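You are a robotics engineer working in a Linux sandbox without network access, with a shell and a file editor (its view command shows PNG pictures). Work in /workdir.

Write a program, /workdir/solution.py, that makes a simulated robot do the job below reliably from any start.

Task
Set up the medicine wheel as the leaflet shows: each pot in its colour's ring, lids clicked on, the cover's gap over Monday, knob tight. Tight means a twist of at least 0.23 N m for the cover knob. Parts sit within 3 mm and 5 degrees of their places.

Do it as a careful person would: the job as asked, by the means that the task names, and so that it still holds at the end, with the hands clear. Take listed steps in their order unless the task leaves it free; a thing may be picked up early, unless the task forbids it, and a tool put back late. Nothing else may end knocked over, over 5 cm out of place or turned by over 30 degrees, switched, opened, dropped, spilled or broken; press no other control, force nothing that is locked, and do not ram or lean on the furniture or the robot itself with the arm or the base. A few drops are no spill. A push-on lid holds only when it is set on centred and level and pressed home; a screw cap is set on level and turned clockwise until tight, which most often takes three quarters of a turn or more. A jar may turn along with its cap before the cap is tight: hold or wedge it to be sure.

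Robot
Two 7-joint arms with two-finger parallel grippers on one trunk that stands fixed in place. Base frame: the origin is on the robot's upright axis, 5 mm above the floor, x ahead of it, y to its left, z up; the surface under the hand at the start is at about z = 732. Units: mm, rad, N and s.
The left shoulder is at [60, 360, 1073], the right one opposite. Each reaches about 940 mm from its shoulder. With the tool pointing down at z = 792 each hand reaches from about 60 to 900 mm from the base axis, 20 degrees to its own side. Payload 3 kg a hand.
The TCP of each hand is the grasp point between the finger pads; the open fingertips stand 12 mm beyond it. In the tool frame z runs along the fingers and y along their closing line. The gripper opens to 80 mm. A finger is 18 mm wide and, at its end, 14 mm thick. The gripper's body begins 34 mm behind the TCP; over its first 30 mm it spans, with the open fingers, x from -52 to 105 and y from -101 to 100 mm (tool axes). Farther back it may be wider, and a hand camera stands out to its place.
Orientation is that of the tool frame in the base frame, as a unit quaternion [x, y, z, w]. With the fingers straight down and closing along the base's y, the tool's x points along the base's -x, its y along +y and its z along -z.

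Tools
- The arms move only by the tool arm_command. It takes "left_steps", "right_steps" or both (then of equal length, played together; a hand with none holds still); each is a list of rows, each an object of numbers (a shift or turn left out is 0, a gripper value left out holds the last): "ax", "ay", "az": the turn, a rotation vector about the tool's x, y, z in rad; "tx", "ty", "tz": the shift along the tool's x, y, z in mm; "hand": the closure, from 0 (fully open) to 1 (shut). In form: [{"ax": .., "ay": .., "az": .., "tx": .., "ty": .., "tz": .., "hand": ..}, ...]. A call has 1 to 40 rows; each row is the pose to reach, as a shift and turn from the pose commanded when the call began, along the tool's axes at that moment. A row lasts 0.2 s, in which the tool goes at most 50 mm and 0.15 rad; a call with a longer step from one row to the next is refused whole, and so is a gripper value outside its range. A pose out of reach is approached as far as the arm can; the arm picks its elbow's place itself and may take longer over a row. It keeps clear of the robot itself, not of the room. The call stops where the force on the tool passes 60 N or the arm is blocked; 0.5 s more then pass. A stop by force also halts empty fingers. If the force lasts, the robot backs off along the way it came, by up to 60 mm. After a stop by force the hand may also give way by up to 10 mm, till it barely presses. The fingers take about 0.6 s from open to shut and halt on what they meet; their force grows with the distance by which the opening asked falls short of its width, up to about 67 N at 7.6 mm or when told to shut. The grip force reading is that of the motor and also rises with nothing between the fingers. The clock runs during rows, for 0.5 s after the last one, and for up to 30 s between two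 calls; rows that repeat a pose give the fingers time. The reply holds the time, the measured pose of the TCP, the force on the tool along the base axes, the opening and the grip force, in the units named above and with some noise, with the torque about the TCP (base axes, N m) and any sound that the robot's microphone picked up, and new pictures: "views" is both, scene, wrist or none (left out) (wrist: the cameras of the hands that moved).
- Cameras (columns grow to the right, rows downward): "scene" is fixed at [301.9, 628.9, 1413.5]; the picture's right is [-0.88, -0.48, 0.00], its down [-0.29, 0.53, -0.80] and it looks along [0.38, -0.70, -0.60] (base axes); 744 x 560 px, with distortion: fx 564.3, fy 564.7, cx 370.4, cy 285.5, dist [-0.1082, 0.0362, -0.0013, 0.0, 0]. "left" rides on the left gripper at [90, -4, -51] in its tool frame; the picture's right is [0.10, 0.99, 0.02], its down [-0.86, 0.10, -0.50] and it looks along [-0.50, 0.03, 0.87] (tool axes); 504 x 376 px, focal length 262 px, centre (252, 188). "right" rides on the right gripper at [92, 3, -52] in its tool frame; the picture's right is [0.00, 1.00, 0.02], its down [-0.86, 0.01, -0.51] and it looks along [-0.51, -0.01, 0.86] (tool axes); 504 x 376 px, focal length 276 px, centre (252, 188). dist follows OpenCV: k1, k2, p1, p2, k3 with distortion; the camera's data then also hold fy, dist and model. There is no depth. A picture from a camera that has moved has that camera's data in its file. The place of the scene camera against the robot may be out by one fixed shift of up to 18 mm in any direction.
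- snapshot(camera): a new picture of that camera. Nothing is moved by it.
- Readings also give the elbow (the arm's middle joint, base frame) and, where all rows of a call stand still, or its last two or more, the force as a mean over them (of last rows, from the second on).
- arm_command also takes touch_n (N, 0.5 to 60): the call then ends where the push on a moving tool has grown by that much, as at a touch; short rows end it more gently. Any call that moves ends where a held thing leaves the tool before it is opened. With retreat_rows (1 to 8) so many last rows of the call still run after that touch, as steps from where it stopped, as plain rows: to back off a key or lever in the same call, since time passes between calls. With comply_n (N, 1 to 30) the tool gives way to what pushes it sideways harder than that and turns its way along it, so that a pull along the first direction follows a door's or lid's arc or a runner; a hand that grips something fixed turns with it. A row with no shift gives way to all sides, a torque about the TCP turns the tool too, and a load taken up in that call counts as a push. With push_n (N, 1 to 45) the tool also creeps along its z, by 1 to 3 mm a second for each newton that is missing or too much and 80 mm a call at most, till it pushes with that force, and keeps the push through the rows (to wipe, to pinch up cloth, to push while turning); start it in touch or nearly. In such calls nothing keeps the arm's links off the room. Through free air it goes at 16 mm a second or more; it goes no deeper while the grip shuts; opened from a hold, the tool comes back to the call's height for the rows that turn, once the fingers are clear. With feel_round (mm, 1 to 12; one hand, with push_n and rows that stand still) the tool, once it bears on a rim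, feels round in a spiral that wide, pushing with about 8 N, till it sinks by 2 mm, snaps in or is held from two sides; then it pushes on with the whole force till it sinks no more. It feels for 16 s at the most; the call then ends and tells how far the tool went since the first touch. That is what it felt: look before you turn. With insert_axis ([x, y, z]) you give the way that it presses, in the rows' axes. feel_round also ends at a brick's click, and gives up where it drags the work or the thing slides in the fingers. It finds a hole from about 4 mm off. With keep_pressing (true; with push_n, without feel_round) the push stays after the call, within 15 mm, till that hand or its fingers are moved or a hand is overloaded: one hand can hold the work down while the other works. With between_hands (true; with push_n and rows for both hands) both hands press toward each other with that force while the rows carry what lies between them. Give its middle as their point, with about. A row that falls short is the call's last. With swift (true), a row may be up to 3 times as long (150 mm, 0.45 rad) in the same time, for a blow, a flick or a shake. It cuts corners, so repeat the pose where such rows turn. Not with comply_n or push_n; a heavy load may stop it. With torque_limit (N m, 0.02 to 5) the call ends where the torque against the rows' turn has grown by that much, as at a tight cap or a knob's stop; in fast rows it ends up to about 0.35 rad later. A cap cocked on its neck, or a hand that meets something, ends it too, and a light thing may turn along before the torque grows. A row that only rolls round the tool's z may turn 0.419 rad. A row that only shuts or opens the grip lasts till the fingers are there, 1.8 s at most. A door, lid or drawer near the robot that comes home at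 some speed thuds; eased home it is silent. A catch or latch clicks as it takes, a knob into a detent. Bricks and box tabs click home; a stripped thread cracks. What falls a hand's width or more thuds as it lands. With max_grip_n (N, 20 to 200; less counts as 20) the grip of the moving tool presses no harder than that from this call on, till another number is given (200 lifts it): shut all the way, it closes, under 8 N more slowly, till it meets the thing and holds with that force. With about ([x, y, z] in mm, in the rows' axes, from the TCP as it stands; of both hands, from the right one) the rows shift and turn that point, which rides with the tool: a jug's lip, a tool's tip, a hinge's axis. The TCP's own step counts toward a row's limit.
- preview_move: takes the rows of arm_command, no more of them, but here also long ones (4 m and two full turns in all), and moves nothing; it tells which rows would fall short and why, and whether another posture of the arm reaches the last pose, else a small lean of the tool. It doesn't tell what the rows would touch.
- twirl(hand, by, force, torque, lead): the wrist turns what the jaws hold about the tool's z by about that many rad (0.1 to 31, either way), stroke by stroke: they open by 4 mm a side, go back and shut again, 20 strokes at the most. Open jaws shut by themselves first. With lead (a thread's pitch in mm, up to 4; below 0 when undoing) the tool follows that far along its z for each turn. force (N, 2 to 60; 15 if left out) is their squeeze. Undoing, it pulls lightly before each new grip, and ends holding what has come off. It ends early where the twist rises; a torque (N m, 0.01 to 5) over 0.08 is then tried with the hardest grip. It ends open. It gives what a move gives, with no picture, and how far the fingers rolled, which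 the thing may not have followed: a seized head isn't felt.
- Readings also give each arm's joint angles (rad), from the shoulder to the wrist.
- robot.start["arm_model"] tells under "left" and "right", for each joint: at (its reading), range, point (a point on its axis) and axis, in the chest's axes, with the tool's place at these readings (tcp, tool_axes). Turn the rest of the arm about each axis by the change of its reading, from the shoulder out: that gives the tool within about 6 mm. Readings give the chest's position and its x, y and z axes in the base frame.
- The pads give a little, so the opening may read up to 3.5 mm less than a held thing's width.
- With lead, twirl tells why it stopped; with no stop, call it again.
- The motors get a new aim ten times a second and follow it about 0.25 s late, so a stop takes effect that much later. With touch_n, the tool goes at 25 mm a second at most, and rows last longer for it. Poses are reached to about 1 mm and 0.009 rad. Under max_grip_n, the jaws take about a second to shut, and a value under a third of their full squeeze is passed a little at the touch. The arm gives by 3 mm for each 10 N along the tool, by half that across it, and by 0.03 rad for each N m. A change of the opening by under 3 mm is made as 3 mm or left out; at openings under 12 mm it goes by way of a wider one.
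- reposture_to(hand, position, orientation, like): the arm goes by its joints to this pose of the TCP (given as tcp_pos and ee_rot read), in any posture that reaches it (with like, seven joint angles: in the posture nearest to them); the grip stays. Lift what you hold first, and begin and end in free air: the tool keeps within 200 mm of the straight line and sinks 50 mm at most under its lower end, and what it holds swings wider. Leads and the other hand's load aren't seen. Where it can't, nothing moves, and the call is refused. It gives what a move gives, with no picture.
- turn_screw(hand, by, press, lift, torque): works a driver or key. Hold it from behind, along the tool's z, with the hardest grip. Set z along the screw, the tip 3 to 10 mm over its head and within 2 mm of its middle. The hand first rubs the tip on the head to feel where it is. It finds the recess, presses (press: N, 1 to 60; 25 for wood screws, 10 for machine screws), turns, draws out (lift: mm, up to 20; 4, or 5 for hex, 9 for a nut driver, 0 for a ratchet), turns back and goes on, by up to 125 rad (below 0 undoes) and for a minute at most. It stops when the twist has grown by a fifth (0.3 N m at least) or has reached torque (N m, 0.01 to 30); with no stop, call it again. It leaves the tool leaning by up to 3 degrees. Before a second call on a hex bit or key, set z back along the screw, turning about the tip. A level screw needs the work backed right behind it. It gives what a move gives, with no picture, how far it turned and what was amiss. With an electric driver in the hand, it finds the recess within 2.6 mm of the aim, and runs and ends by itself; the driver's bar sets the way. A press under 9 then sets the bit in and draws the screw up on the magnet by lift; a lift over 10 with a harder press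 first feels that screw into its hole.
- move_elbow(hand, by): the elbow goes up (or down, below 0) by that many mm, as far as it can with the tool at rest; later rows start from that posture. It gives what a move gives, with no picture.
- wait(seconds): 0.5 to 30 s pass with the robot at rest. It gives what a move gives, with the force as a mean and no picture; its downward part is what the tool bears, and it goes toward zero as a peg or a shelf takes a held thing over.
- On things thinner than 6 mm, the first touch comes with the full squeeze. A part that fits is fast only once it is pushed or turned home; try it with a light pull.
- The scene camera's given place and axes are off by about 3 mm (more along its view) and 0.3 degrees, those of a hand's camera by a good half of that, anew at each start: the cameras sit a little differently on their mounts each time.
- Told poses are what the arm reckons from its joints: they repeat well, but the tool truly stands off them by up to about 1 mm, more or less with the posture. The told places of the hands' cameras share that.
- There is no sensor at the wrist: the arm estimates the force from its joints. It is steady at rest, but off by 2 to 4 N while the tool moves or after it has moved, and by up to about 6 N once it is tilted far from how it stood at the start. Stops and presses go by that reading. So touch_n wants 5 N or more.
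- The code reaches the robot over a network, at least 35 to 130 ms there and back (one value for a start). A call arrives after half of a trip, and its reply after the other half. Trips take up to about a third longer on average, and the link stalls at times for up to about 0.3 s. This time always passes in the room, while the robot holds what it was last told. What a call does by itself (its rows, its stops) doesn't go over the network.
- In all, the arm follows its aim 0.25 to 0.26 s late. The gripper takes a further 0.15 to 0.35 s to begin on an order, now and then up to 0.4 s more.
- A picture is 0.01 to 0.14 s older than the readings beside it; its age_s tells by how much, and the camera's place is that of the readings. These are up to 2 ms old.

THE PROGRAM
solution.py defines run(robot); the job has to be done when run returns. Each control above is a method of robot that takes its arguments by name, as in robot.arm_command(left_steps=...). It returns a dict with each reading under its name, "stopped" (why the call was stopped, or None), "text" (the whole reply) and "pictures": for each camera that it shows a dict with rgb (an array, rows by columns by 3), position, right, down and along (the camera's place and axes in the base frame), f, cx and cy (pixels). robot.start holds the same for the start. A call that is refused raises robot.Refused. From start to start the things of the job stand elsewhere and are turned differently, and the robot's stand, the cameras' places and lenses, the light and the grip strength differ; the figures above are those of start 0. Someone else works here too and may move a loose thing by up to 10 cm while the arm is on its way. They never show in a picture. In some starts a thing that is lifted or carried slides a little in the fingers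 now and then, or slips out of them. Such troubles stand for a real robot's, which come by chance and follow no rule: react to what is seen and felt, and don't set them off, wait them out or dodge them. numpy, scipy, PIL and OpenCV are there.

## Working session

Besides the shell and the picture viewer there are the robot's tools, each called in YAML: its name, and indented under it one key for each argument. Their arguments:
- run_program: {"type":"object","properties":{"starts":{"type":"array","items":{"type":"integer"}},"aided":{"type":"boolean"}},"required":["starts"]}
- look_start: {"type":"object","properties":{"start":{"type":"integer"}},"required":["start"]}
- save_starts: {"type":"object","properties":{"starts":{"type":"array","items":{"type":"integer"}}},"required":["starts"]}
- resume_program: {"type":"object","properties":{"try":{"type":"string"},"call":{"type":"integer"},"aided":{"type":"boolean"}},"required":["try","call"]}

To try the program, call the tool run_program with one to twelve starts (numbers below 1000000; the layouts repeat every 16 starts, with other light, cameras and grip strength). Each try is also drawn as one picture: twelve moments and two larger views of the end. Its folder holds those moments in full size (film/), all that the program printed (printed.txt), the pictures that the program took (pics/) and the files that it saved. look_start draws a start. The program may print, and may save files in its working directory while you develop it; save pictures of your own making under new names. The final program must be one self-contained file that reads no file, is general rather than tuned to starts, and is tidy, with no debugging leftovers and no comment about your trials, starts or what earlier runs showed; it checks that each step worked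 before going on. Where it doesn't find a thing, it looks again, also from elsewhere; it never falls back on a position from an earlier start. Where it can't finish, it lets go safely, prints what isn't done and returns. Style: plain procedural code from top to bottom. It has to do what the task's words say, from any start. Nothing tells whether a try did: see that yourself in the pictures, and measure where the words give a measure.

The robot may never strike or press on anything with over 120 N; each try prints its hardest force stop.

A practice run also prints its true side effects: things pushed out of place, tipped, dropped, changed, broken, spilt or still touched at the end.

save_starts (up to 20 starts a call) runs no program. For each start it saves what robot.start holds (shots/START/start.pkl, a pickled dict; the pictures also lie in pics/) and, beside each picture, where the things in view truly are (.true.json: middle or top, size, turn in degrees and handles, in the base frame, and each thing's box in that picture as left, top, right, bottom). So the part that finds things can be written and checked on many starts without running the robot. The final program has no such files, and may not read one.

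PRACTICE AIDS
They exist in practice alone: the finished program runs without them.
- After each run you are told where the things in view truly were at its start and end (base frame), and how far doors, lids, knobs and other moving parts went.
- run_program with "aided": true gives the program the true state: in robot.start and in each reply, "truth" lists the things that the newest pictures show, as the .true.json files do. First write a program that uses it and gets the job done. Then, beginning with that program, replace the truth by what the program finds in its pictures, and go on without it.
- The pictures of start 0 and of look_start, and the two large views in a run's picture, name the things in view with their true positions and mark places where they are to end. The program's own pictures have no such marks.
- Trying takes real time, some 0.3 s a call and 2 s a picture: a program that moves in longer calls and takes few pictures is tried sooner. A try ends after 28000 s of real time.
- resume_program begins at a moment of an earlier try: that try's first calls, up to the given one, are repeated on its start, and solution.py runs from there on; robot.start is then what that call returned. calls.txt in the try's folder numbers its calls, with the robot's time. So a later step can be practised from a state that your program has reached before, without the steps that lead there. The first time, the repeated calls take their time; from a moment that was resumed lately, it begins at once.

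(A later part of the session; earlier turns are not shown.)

View /workdir/v/leaf.png

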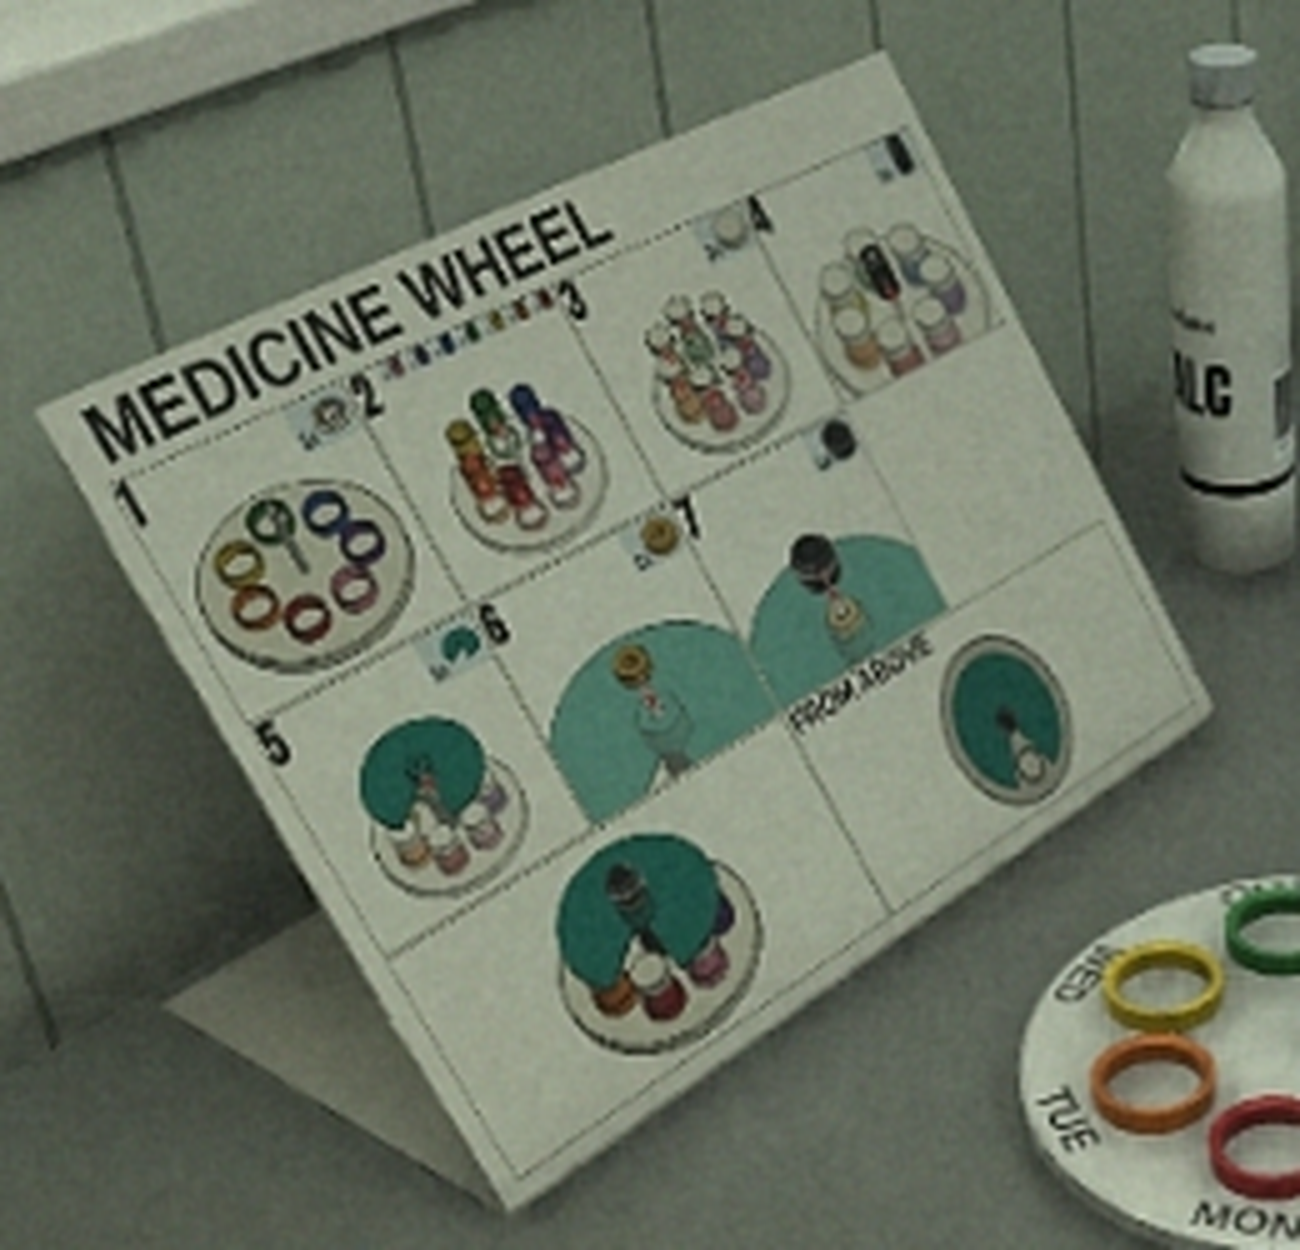

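View /workdir/v/sc0.png

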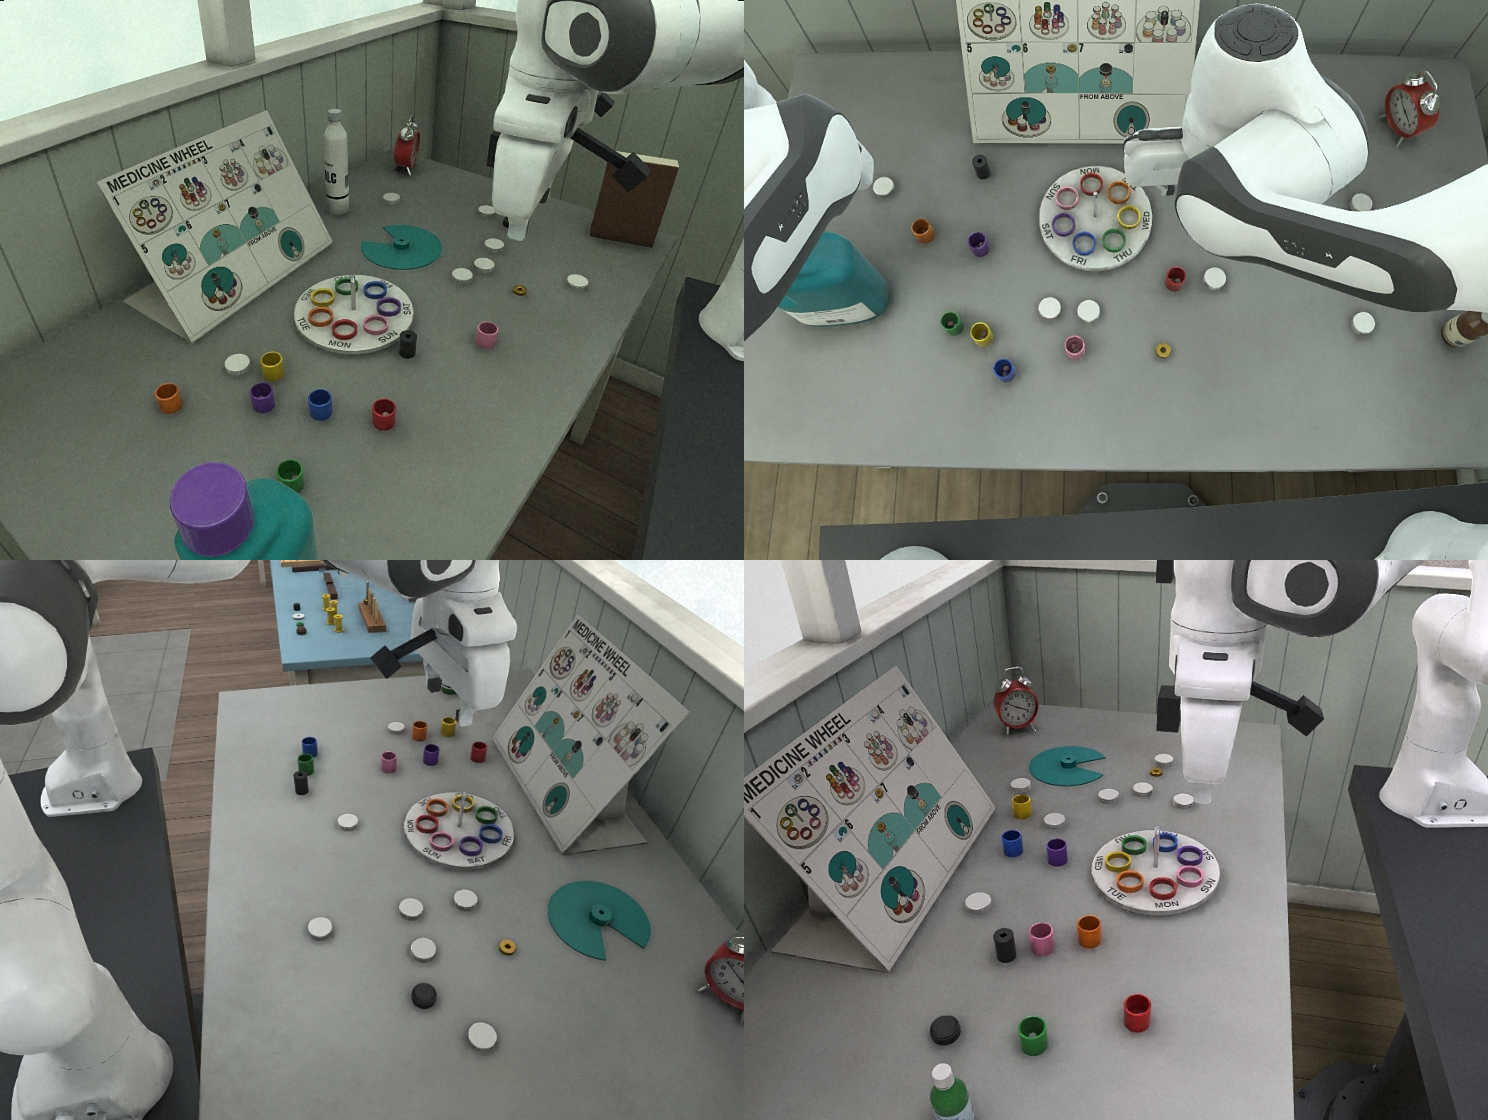

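View /workdir/v/sc1.png

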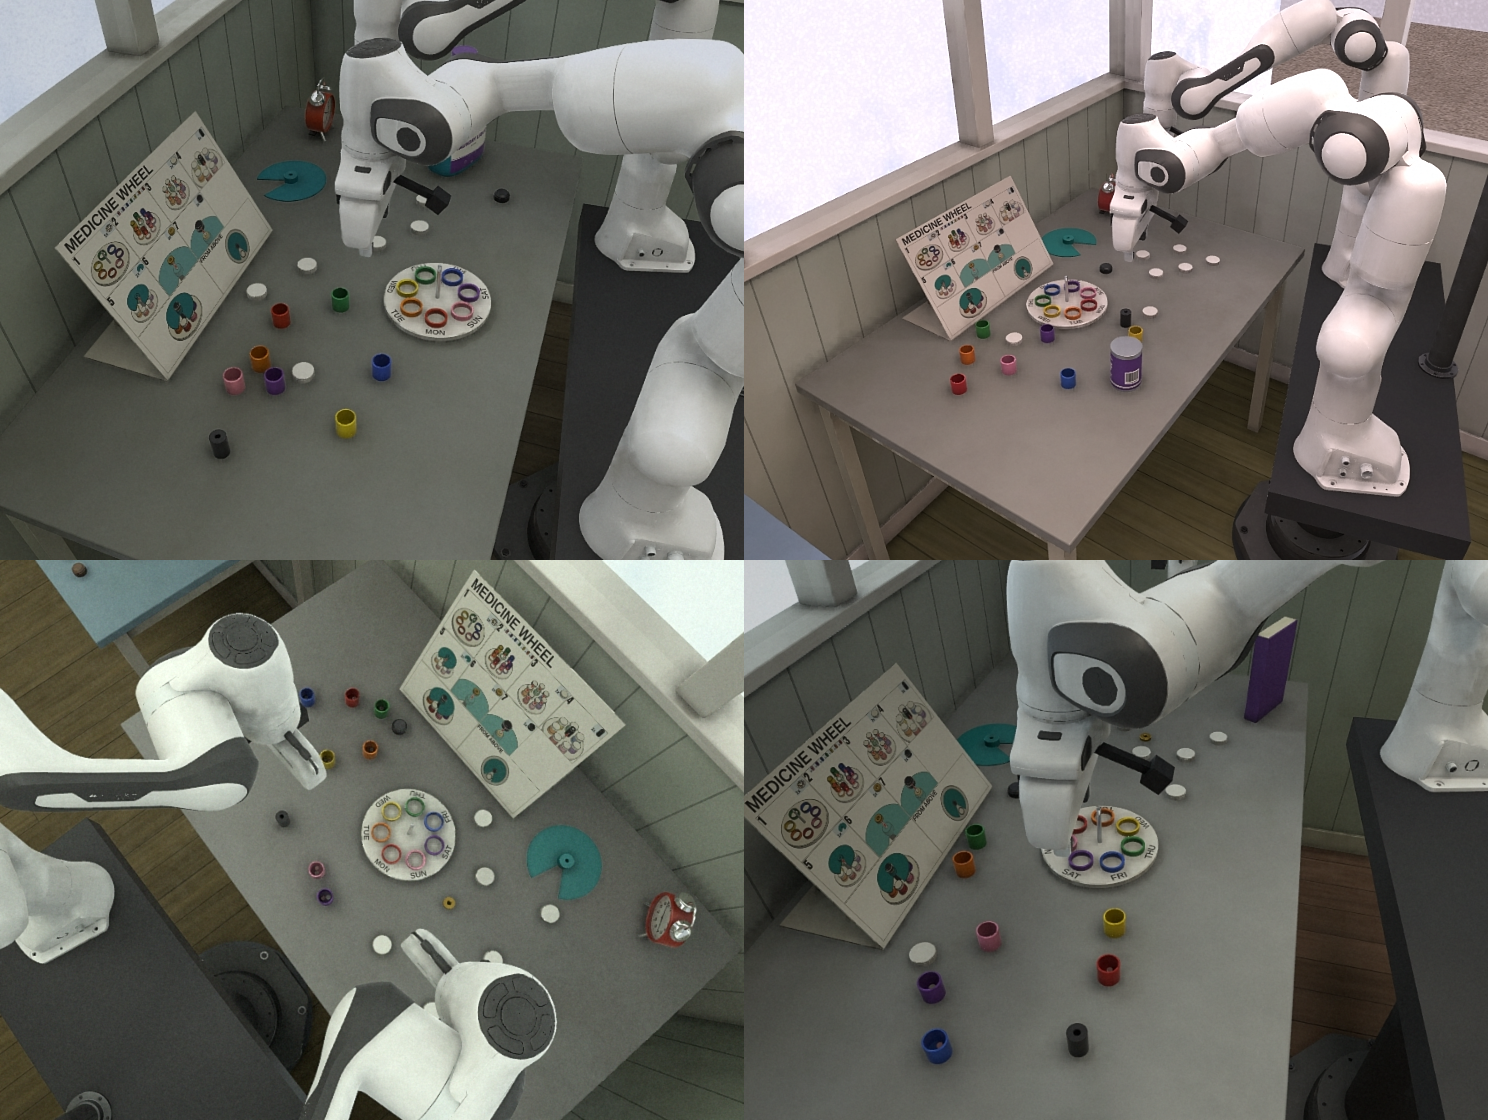

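View /workdir/v/sc2.png

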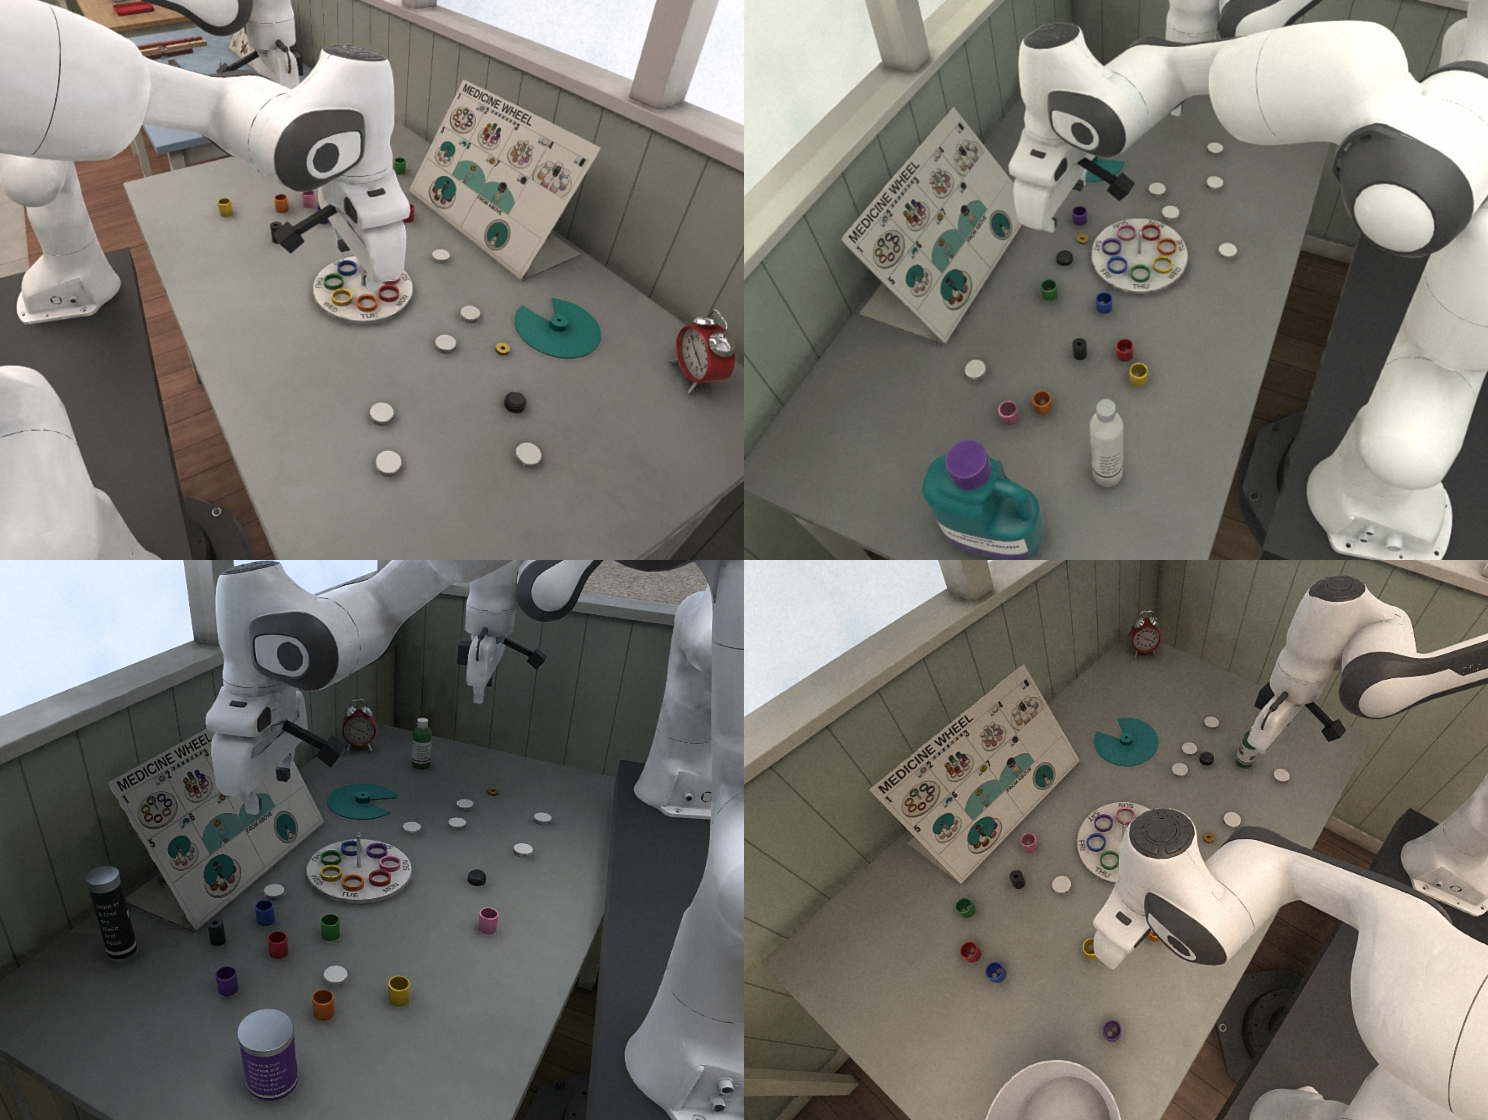

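View /workdir/v/sc3.png

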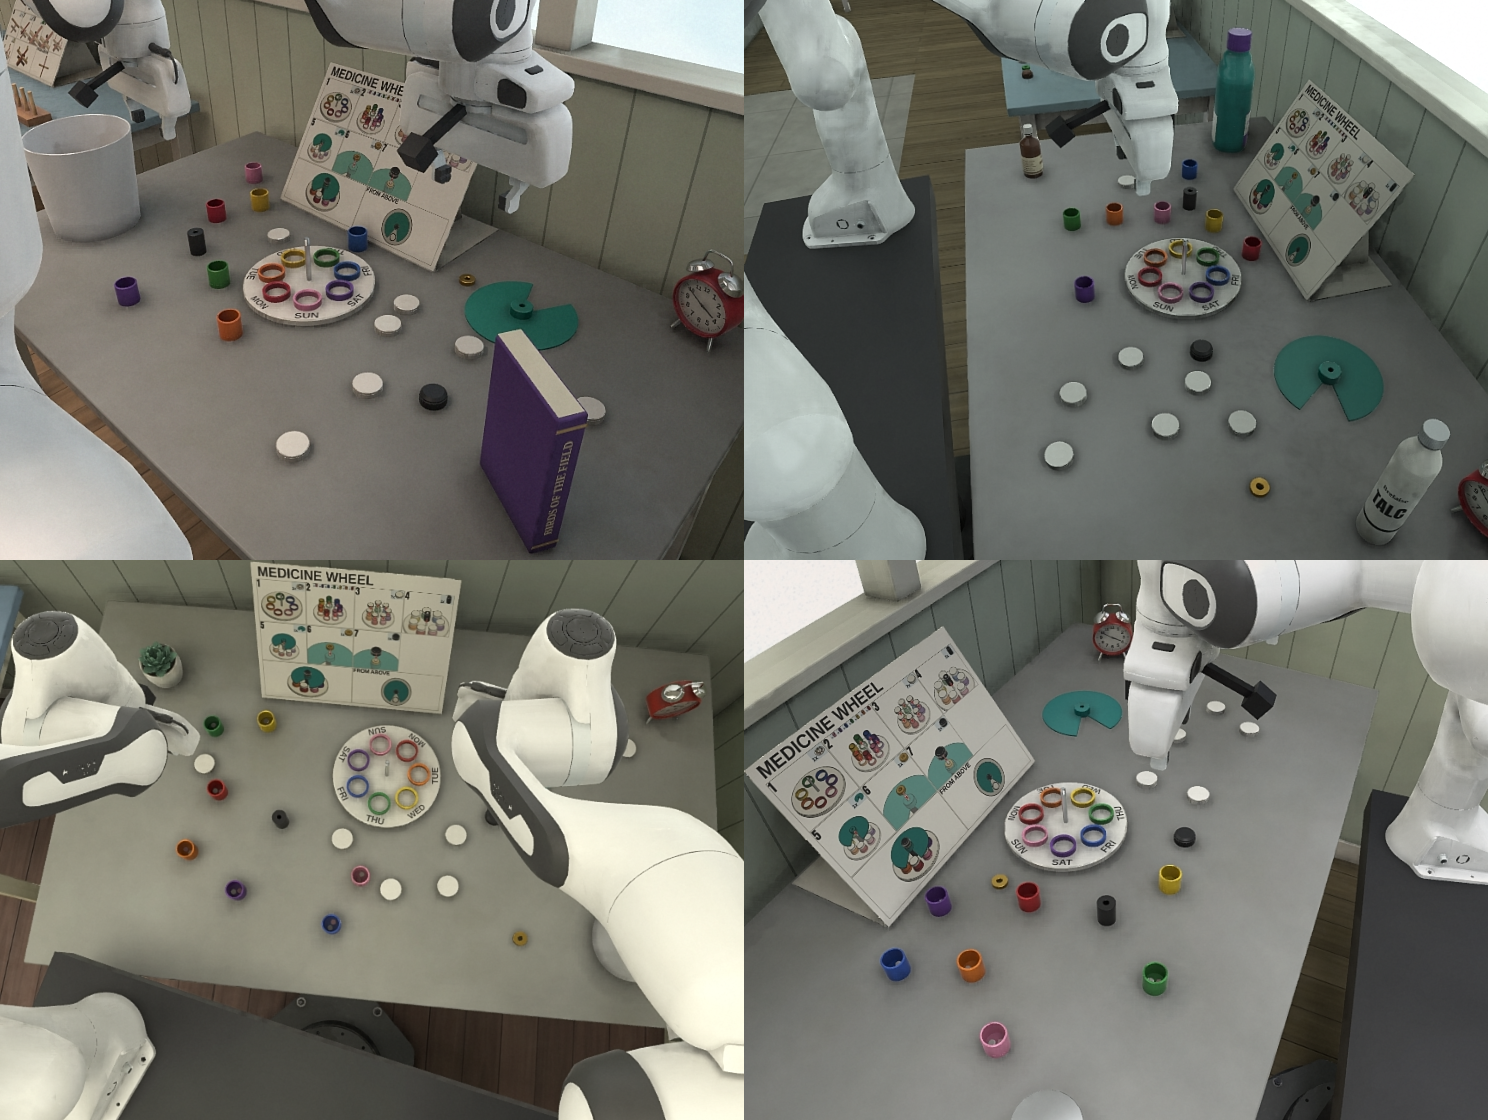

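```bash
cd /workdir; python3 - <<'E'
import json,pickle,numpy as np
for s in range(16):
    d=pickle.load(open(f'shots/{s}/start.pkl','rb'))
    T={}
    for c in ['scene','left','right']:
        for t in json.load(open(f'/workdir/shots/{s}/pics/000_{c}.true.json'))['things']:
            T[(t['name'],tuple(t['centre']))]=t
    ch=np.array(d['chest position'])
    S={h:ch+np.array(d['arm_model'][h]['point'][0]) for h in ['left','right']}
    b=[t for t in T.values() if 'base' in t['name']][0]
    dist=lambda t:[round(np.linalg.norm(np.array(t['centre'][:2])-S[h][:2])) for h in S]
    far=sorted([(min(dist(t)),t['name']) for t in T.values()])[-3:]
    print(s,S['left'],S['right'],'tab',b['foot_top_z'][0],'base',dist(b),far, d['left_tcp_pos'],d['right_tcp_pos'])
    from scipy.spatial.transform import Rotation as R
    for h in S:
        p=d['pictures'][h];Rm=R.from_quat(d[h+'_ee_rot']).as_matrix()
        print('     ',h,(Rm.T@(p['position']-d[h+'_tcp_pos'])).round(0),(Rm.T@p['along']).round(2),(Rm.T@p['right']).round(2),p['f'],p['rgb'].shape,p.get('dist'))
E
python3 -c "
from PIL import Image
W=Image.new('RGB',(504*4,376*3))
for i,s in enumerate([1,5,8,10,11,14]):
    for j,h in enumerate(['right','left']):
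        k=i*2+j
        W.paste(Image.open(f'shots/{s}/pics/000_{h}.png'),((k%4)*504,(k//4)*376))
W.save('v/w.png')"
```

```text
0 [  60.   360.  1072.9] [  60.  -360.  1072.9] tab 732.0 base [784, 717] [(735, 'yellow pot'), (803, 'orange pot'), (810, 'pot lid')] [405.6, 61.7, 1103.8] [480.8, -278.0, 1059.8]
      left [ 90.  -4. -51.] [-0.5   0.03  0.87] [0.1  0.99 0.02] 262.2 (376, 504, 3) None
      right [ 93.   3. -54.] [-0.51 -0.01  0.86] [0.   1.   0.02] 275.9 (376, 504, 3) None
1 [  59.9  360.  1073.1] [  59.9 -360.  1073.1] tab 701.0 base [632, 715] [(647, 'pot lid'), (669, 'centre sleeve'), (741, 'slotted cover')] [525.9, 422.5, 1038.8] [534.8, -51.4, 989.8]
      left [ 92.  -4. -51.] [-0.54 -0.    0.84] [0.02 1.   0.02] 273.0 (376, 504, 3) None
      right [ 85.   1. -52.] [-0.52  0.01  0.86] [-0.    1.   -0.01] 256.0 (376, 504, 3) None
2 [  60.1  360.  1073.2] [  60.1 -360.  1073.2] tab 810.0 base [802, 693] [(774, 'slotted cover'), (792, 'yellow pot'), (841, 'red pot')] [606.7, 302.1, 1188.6] [612.8, -189.3, 1153.0]
      left [ 92.   1. -55.] [-0.63  0.02  0.77] [0.05 1.   0.02] 261.4 (376, 504, 3) None
      right [ 89.  -3. -52.] [-0.5   0.04  0.87] [-0.04  1.   -0.07] 276.2 (376, 504, 3) None
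3 [  60.3  360.1 1073.1] [  60.3 -359.9 1073.1] tab 764.0 base [621, 596] [(792, 'pot lid'), (793, 'pot lid'), (804, 'blue pot')] [486.8, 177.6, 1078.7] [530.0, -174.6, 1138.4]
      left [ 86.   6. -51.] [-0.5   0.01  0.86] [-0.02  1.   -0.03] 299.7 (376, 504, 3) None
      right [ 89.  -4. -52.] [-0.57  0.03  0.82] [-0.03  1.   -0.06] 271.7 (376, 504, 3) None
4 [  60.3  360.2 1073. ] [  60.3 -359.8 1073. ] tab 780.0 base [540, 507] [(729, 'pot lid'), (802, 'slotted cover'), (803, 'pot lid')] [512.9, 179.4, 1111.5] [614.3, -234.1, 1068.2]
      left [ 84.   4. -51.] [-0.54 -0.06  0.84] [-0.09  1.    0.01] 284.8 (376, 504, 3) None
      right [ 92.   2. -56.] [-0.63  0.01  0.78] [0.09 0.99 0.06] 310.8 (376, 504, 3) None
5 [  60.   360.1 1073.1] [  60.  -359.9 1073.1] tab 740.0 base [758, 804] [(821, 'slotted cover'), (830, 'orange pot'), (850, 'green pot')] [531.1, 174.1, 1035.2] [606.9, -278.6, 1033.4]
      left [ 83.   4. -50.] [-0.53  0.01  0.85] [-0.01  1.   -0.02] 296.5 (376, 504, 3) None
      right [ 91.   2. -54.] [-0.52  0.06  0.85] [ 0.06  1.   -0.03] 258.5 (376, 504, 3) None
6 [  59.9  360.  1072.9] [  59.9 -360.  1072.9] tab 757.0 base [688, 705] [(743, 'green pot'), (795, 'pot lid'), (816, 'slotted cover')] [528.1, 220.0, 1050.7] [483.3, -224.9, 1057.7]
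      left [ 82.  -1. -50.] [-0.52  0.01  0.86] [-0.03  1.   -0.03] 256.1 (376, 504, 3) None
      right [ 86.   4. -55.] [-0.52  0.04  0.86] [ 0.07  1.   -0.01] 320.7 (376, 504, 3) None
7 [  60.1  359.9 1073. ] [  60.1 -360.1 1073. ] tab 655.0 base [735, 585] [(788, 'green pot'), (809, 'orange pot'), (827, 'slotted cover')] [581.0, 95.6, 917.0] [505.5, -411.3, 983.2]
      left [ 87.  -5. -55.] [-0.51 -0.04  0.86] [-0.05  1.    0.02] 266.4 (376, 504, 3) None
      right [ 90.  -1. -55.] [-0.51  0.07  0.86] [ 0.01  1.   -0.07] 257.7 (376, 504, 3) None
8 [  60.1  360.  1072.9] [  60.1 -360.  1072.9] tab 804.0 base [632, 671] [(800, 'pot lid'), (846, 'green pot'), (851, 'slotted cover')] [526.2, 278.9, 1135.9] [489.0, -195.9, 1081.7]
      left [ 88.  -0. -49.] [-0.59 -0.03  0.81] [0.01 1.   0.04] 317.6 (376, 504, 3) None
      right [ 86.   6. -56.] [-0.58  0.06  0.81] [-0.02  1.   -0.09] 304.7 (376, 504, 3) None
9 [  59.9  359.9 1072.7] [  59.9 -360.1 1072.7] tab 692.0 base [625, 625] [(729, 'thick washer'), (739, 'purple pot'), (747, 'slotted cover')] [606.0, 231.4, 1045.4] [555.7, -170.8, 987.4]
      left [ 92.   0. -54.] [-0.53 -0.06  0.85] [0.03 1.   0.09] 303.8 (376, 504, 3) None
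      right [ 87.  -1. -54.] [-0.5   0.    0.87] [-0.09  0.99 -0.05] 291.1 (376, 504, 3) None
10 [  60.1  359.8 1072.9] [  60.1 -360.2 1072.9] tab 643.0 base [683, 646] [(696, 'blue pot'), (729, 'centre sleeve'), (737, 'pot lid')] [640.4, 255.0, 973.3] [447.1, -278.6, 949.6]
      left [ 90.   0. -52.] [-0.51  0.03  0.86] [0.1  1.   0.02] 281.1 (376, 504, 3) None
      right [ 86.   3. -51.] [-0.55  0.07  0.84] [ 0.02  1.   -0.07] 286.9 (376, 504, 3) None
11 [  60.1  360.  1073.1] [  60.1 -360.  1073.1] tab 718.0 base [690, 761] [(793, 'green pot'), (811, 'pink pot'), (851, 'slotted cover')] [465.3, 296.8, 1007.8] [498.0, -145.7, 1066.8]
      left [ 86.   3. -51.] [-0.59  0.06  0.81] [ 0.01  1.   -0.07] 304.3 (376, 504, 3) None
      right [ 87.  -2. -55.] [-0.56  0.04  0.83] [ 0.04  1.   -0.03] 302.2 (376, 504, 3) None
12 [  60.   360.  1073.1] [  60.  -360.  1073.1] tab 679.0 base [614, 735] [(743, 'pink pot'), (774, 'slotted cover'), (821, 'thick washer')] [482.2, 295.0, 957.8] [595.8, -230.7, 1001.5]
      left [ 82.  -3. -50.] [-0.58 -0.07  0.81] [-0.11  0.99  0.  ] 267.2 (376, 504, 3) None
      right [ 86.   6. -56.] [-0.53  0.07  0.85] [ 0.11  0.99 -0.01] 288.2 (376, 504, 3) None
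13 [  60.  360. 1073.] [  60. -360. 1073.] tab 724.0 base [634, 658] [(680, 'yellow pot'), (689, 'slotted cover'), (749, 'red pot')] [520.3, 385.5, 1028.2] [482.5, -51.1, 1021.0]
      left [ 83.   2. -52.] [-0.62 -0.06  0.78] [-0.08  1.    0.01] 282.4 (376, 504, 3) None
      right [ 87.  -0. -52.] [-0.52  0.07  0.85] [ 0.04  1.   -0.06] 319.9 (376, 504, 3) None
14 [  60.   359.9 1073.1] [  60.  -360.1 1073.1] tab 617.0 base [683, 742] [(648, 'yellow pot'), (683, 'medicine wheel base'), (775, 'slotted cover')] [518.8, 402.5, 912.5] [670.8, -136.2, 938.5]
      left [ 84.   3. -51.] [-0.59 -0.02  0.81] [0.02 1.   0.04] 275.0 (376, 504, 3) None
      right [ 85.   6. -52.] [-0.53  0.01  0.84] [0.05 1.   0.01] 316.8 (376, 504, 3) None
15 [  60.   360.  1072.9] [  60.  -360.  1072.9] tab 793.0 base [807, 684] [(768, 'thick washer'), (770, 'blue pot'), (801, 'purple pot')] [485.2, 13.9, 1147.0] [413.4, -347.0, 1134.7]
      left [ 94.   2. -53.] [-0.53 -0.06  0.85] [0.01 1.   0.08] 259.2 (376, 504, 3) None
      right [ 88.   5. -56.] [-0.58 -0.02  0.82] [-0.06  1.   -0.02] 282.8 (376, 504, 3) None
```

View /workdir/v/w.png

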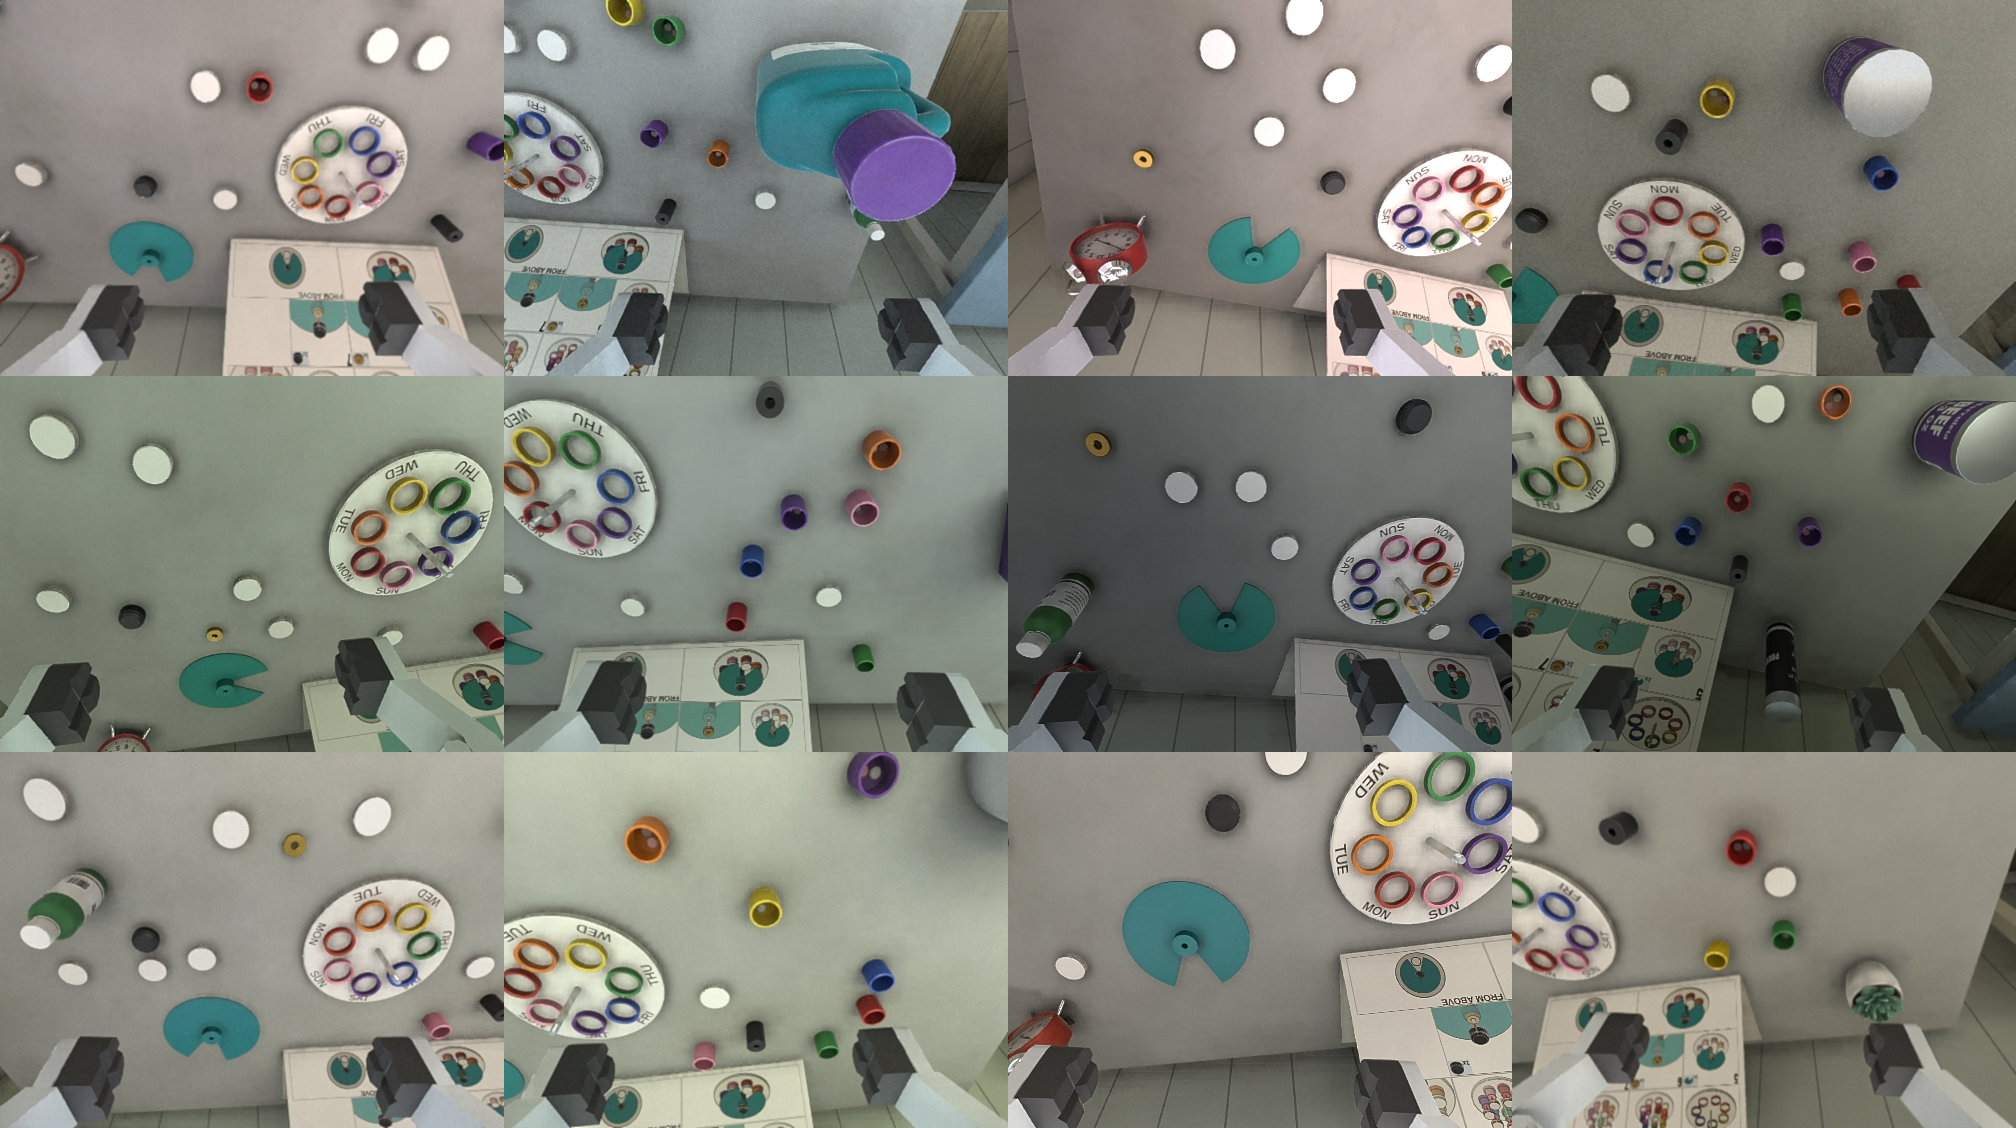

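```bash
cd /workdir; mkdir -p dev; cat > dev/lib0.py <<'E'
import numpy as np, pickle, time, json
from scipy.spatial.transform import Rotation as Rot
S = {}
def ori(yaw=0.0, tilt=0.0):
    return (Rot.from_euler('z', yaw, degrees=True) * Rot.from_euler('y', 180 - tilt, degrees=True)).as_matrix()
def pose(h):
    r = S['r']
    return np.array(r[h + '_tcp_pos'], float), Rot.from_quat(r[h + '_ee_rot']).as_matrix()
def keep(r):
    S['r'] = {**S.get('r', {}), **r}
    S['last'] = r
    return r
def rows_to(h, targets, step=45., astep=0.14, hand=None):
    p0, R0 = pose(h)
    p, R = p0, R0
    rows = []
    for q, Q in targets:
        q = np.array(q, float)
        w = Rot.from_matrix(R.T @ Q).as_rotvec()
        n = max(1, int(np.ceil(max(np.linalg.norm(q - p) / step, np.linalg.norm(w) / astep))))
        for i in range(1, n + 1):
            t = R0.T @ (p + (q - p) * i / n - p0)
            a = Rot.from_matrix(R0.T @ R @ Rot.from_rotvec(w * i / n).as_matrix()).as_rotvec()
            row = dict(zip(['tx', 'ty', 'tz', 'ax', 'ay', 'az'], map(float, [*t, *a])))
            if hand is not None: row['hand'] = hand
            rows.append(row)
        p, R = q, Q
    return rows
def go(h, *targets, step=45., hand=None, **kw):
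    return keep(S['robot'].arm_command(**{h + '_steps': rows_to(h, targets, step, hand=hand)}, **kw))
def grip(h, gap, **kw):
    return keep(S['robot'].arm_command(**{h + '_steps': [{'hand': float(np.clip(1 - gap / 80, 0, 1))}]}, **kw))
def snap(h, name):
    r = keep(S['robot'].snapshot(camera=h))
    pic = dict(r['pictures'][h])
    if h != 'scene':
        pic['tcp'], pic['R'] = pose(h)
    pic['truth'] = r.get('truth')
    pickle.dump(pic, open(name + '.pkl', 'wb'))
    return pic
def say(tag, h):
    r = S['last']
    extra = [l for l in r['text'].split('\n') if not l.startswith(('left_', 'right_', 'chest', 'time_s', 'truth'))]
    print(tag, r['time_s'], r.get(h + '_tcp_pos'), 'F', r.get(h + '_wrist_force'), 'T', r.get(h + '_ft_torque'), 'gap', r.get(h + '_finger_gap'), r.get(h + '_finger_force'), r['stopped'], extra)
def truth(name, r=None):
    return [t for t in (r or S['last'])['truth'] if t['name'] == name]
E
cat > dev/e1.py <<'E'
def run(robot):
    S['robot'] = robot; keep(robot.start)
    print(json.dumps(robot.start['truth'])[:3500])
    t0 = time.time()
    r = go('right', ([400, -330, 1021], ori())); print(r['text'], list(r.keys()))
    z = 724
    k = 0
    for p, y, t in [([596, 22, z + 220], 0, 0), ([640, 22, z + 130], 0, 0), ([590, 22, z + 105], 0, 0), ([596, 0, z + 120], -90, 0), ([550, 22, z + 120], -178, 0), ([570, 0, z + 120], -120, -20),([620, 0, z + 130], -40, 20), ([540, 60, z + 70], -40, 0),
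                    ([684, 231, z + 70], 0, 0), ([616, 205, z + 70], 0, 0), ([680, 205, z + 100], 0, 0), ([740, 231, z + 70], 0, 0)]:
        go('left', (p, ori(y, t))); say('go', 'left')
        print('  err', (pose('left')[0] - p).round(2), Rot.from_matrix(ori(y, t).T @ pose('left')[1]).as_rotvec().round(4), S['r']['left_joint angles'])
        snap('left', f'L{k}'); k += 1
    print(S['last']['text'], list(S['last'].keys()))
    go('left', ([600, 300, z + 250], ori()))
    k = 0
    for p, y, t in [([760, -252, z + 150], 0, 0), ([740, -252, z + 50], 0, 0), ([810, -252, z + 50], 0, 0), ([555, -397, z + 50], 0, 0), ([555, -397, z + 20], 0, 0), ([620, -397, z + 50], 0, 0), ([466, -272, z + 50], 0, 0), ([466, -272, z + 15], 0, 0), ([466, -272, z + 50], 0, 0), ([570, -150, z + 50], 0, 0)]:
        go('right', (p, ori(y, t))); say('go', 'right')
        print('  err', (pose('right')[0] - p).round(2))
        snap('right', f'R{k}'); k += 1
    print(json.dumps(S['last']['truth']))
    go('right', ([570, -250, z + 150], ori()))
    print(robot.preview_move(right_steps=[{'tx': -250}, {'tx': -280}, {'tx': -300}, {'tx': -330}]))
    print('real', time.time() - t0)
E
cat dev/lib0.py dev/e1.py > solution.py
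```

```text
(no output)
```

run_program:
  starts: [13]
  aided: true

```text
start 13: the program ran to its end; ended at 49 s after 48 calls; force stops 0; side effects: none; picture: runs/002_start13/film.png
truly, at the start (base frame, mm): medicine wheel base middle [596.0, 22.0, 769.0], turned -92.0 degrees; red pot middle [741.0, 48.0, 741.0], turned 124.0 degrees; orange pot middle [523.0, 227.0, 741.0], turned -78.0 degrees; yellow pot middle [706.0, 149.0, 741.0], turned -132.0 degrees; green pot middle [437.0, 234.0, 741.0], turned -13.0 degrees; blue pot middle [726.0, 344.0, 741.0], turned 109.0 degrees; purple pot middle [417.0, 27.0, 741.0], turned 111.0 degrees; pink pot middle [616.0, 205.0, 741.0], turned 37.0 degrees; centre sleeve middle [684.0, 231.0, 744.0], turned 22.0 degrees; slotted cover middle [740.0, -252.0, 732.0], turned -34.0 degrees; thick washer middle [555.0, -397.0, 728.0], turned -117.0 degrees; pot lid middle [353.0, -179.0, 729.0], turned -138.0 degrees; pot lid middle [454.0, -136.0, 729.0], turned -162.0 degrees; pot lid middle [312.0, -276.0, 729.0], turned 91.0 degrees; pot lid middle [572.0, -299.0, 729.0], turned 88.0 degrees; pot lid middle [466.0, -272.0, 729.0], turned 80.0 degrees
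truly, at the end (base frame, mm): medicine wheel base middle [596.0, 22.0, 769.0], turned -92.0 degrees; orange pot middle [523.0, 227.0, 741.0], turned -78.0 degrees; yellow pot middle [706.0, 149.0, 741.0], turned -132.0 degrees; green pot middle [437.0, 234.0, 741.0], turned -13.0 degrees; blue pot middle [726.0, 344.0, 741.0], turned 109.0 degrees; purple pot middle [417.0, 27.0, 741.0], turned 111.0 degrees; centre sleeve middle [684.0, 231.0, 744.0], turned 22.0 degrees; slotted cover middle [740.0, -252.0, 732.0], turned -34.0 degrees; thick washer middle [555.0, -397.0, 728.0], turned -117.0 degrees; pot lid middle [353.0, -179.0, 729.0], turned -138.0 degrees; pot lid middle [454.0, -136.0, 729.0], turned -162.0 degrees; pot lid middle [312.0, -276.0, 729.0], turned 91.0 degrees; pot lid middle [572.0, -299.0, 729.0], turned 88.0 degrees; pot lid middle [466.0, -272.0, 729.0], turned 80.0 degrees; pot lid middle [537.0, -212.0, 729.0], turned 96.0 degrees; cover knob middle [565.0, -154.0, 733.0], turned -91.0 degrees
ad; no clear posture reaches the last pose from here)', 'right hand would fall short': 'row 3, 4 (row 3: the arm is stretched; short by 10.0 mm and 0.0 rad; no clear posture reaches the last pose from here)', 'truth': [{'name': 'medicine wheel base', 'centre': [596.0, 22.0, 769.0], 'size': [209.0, 209.0, 91.0], 'yaw': -92.0, 'tilt': 0, 'foot_top_z': [724.0, 814.0]}, {'name': 'red pot', 'centre': [741.0, 48.0, 741.0], 'size': [34.0, 34.0, 34.0], 'yaw': 124.0, 'tilt': 0, 'foot_top_z': [724.0, 758.0]}, {'name': 'orange pot', 'centre': [523.0, 227.0, 741.0], 'size': [34.0, 34.0, 34.0], 'yaw': -78.0, 'tilt': 0, 'foot_top_z': [724.0, 758.0]}, {'name': 'yellow pot', 'centre': [706.0, 149.0, 741.0], 'size': [34.0, 34.0, 34.0], 'yaw': -132.0, 'tilt': 0, 'foot_top_z':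 [724.0, 758.0]}, {'name': 'green pot', 'centre': [437.0, 234.0, 741.0], 'size': [34.0, 34.0, 34.0], 'yaw': -13.0, 'tilt': 0, 'foot_top_z': [724.0, 758.0]}, {'name': 'blue pot', 'centre': [726.0, 344.0, 741.0], 'size': [34.0, 34.0, 34.0], 'yaw': 109.0, 'tilt': 0, 'foot_top_z': [724.0, 758.0]}, {'name': 'purple pot', 'centre': [417.0, 27.0, 741.0], 'size': [34.0, 34.0, 34.0], 'yaw': 111.0, 'tilt': 0, 'foot_top_z': [724.0, 758.0]}, {'name': 'pink pot', 'centre': [616.0, 205.0, 741.0], 'size': [34.0, 34.0, 34.0], 'yaw': 37.0, 'tilt': 0, 'foot_top_z': [724.0, 758.0]}, {'name': 'centre sleeve', 'centre': [684.0, 231.0, 744.0], 'size': [28.0, 28.0, 41.0], 'yaw': 22.0, 'tilt': 0, 'foot_top_z': [724.0, 765.0]}, {'name': 'slotted cover', 'centre': [740.0, -252.0, 732.0], 'size': [169.0, 161.0, 17.0], 'yaw': -34.0, 'tilt': 0, 'foot_top_z': [724.0, 741.0]}, {'name': 'thick washer', 'centre': [555.0, -397.0, 728.0], 'size': [26.0, 26.0, 8.0], 'yaw': -117.0, 'tilt': 0, 'foot_top_z': [724.0, 731.0]}, {'name': 'pot lid', 'centre': [353.0, -179.0, 729.0], 'size': [39.0, 39.0, 11.0], 'yaw': -138.0, 'tilt': 0, 'foot_top_z': [724.0, 735.0]}, {'name': 'pot lid', 'centre': [454.0, -136.0, 729.0], 'size': [39.0, 39.0, 11.0], 'yaw': -162.0, 'tilt': 0, 'foot_top_z': [724.0, 735.0]}, {'name': 'pot lid', 'centre': [312.0, -276.0, 729.0], 'size': [39.0, 39.0, 11.0], 'yaw': 91.0, 'tilt': 0, 'foot_top_z': [724.0, 735.0]}, {'name': 'pot lid', 'centre': [572.0, -299.0, 729.0], 'size': [39.0, 39.0, 11.0], 'yaw': 88.0, 'tilt': 0, 'foot_top_z': [724.0, 735.0]}, {'name': 'pot lid', 'centre': [466.0, -272.0, 729.0], 'size': [39.0, 39.0, 11.0], 'yaw': 80.0, 'tilt': 0, 'foot_top_z': [724.0, 735.0]}], 'pictures': {}}
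real 37.356261014938354
```

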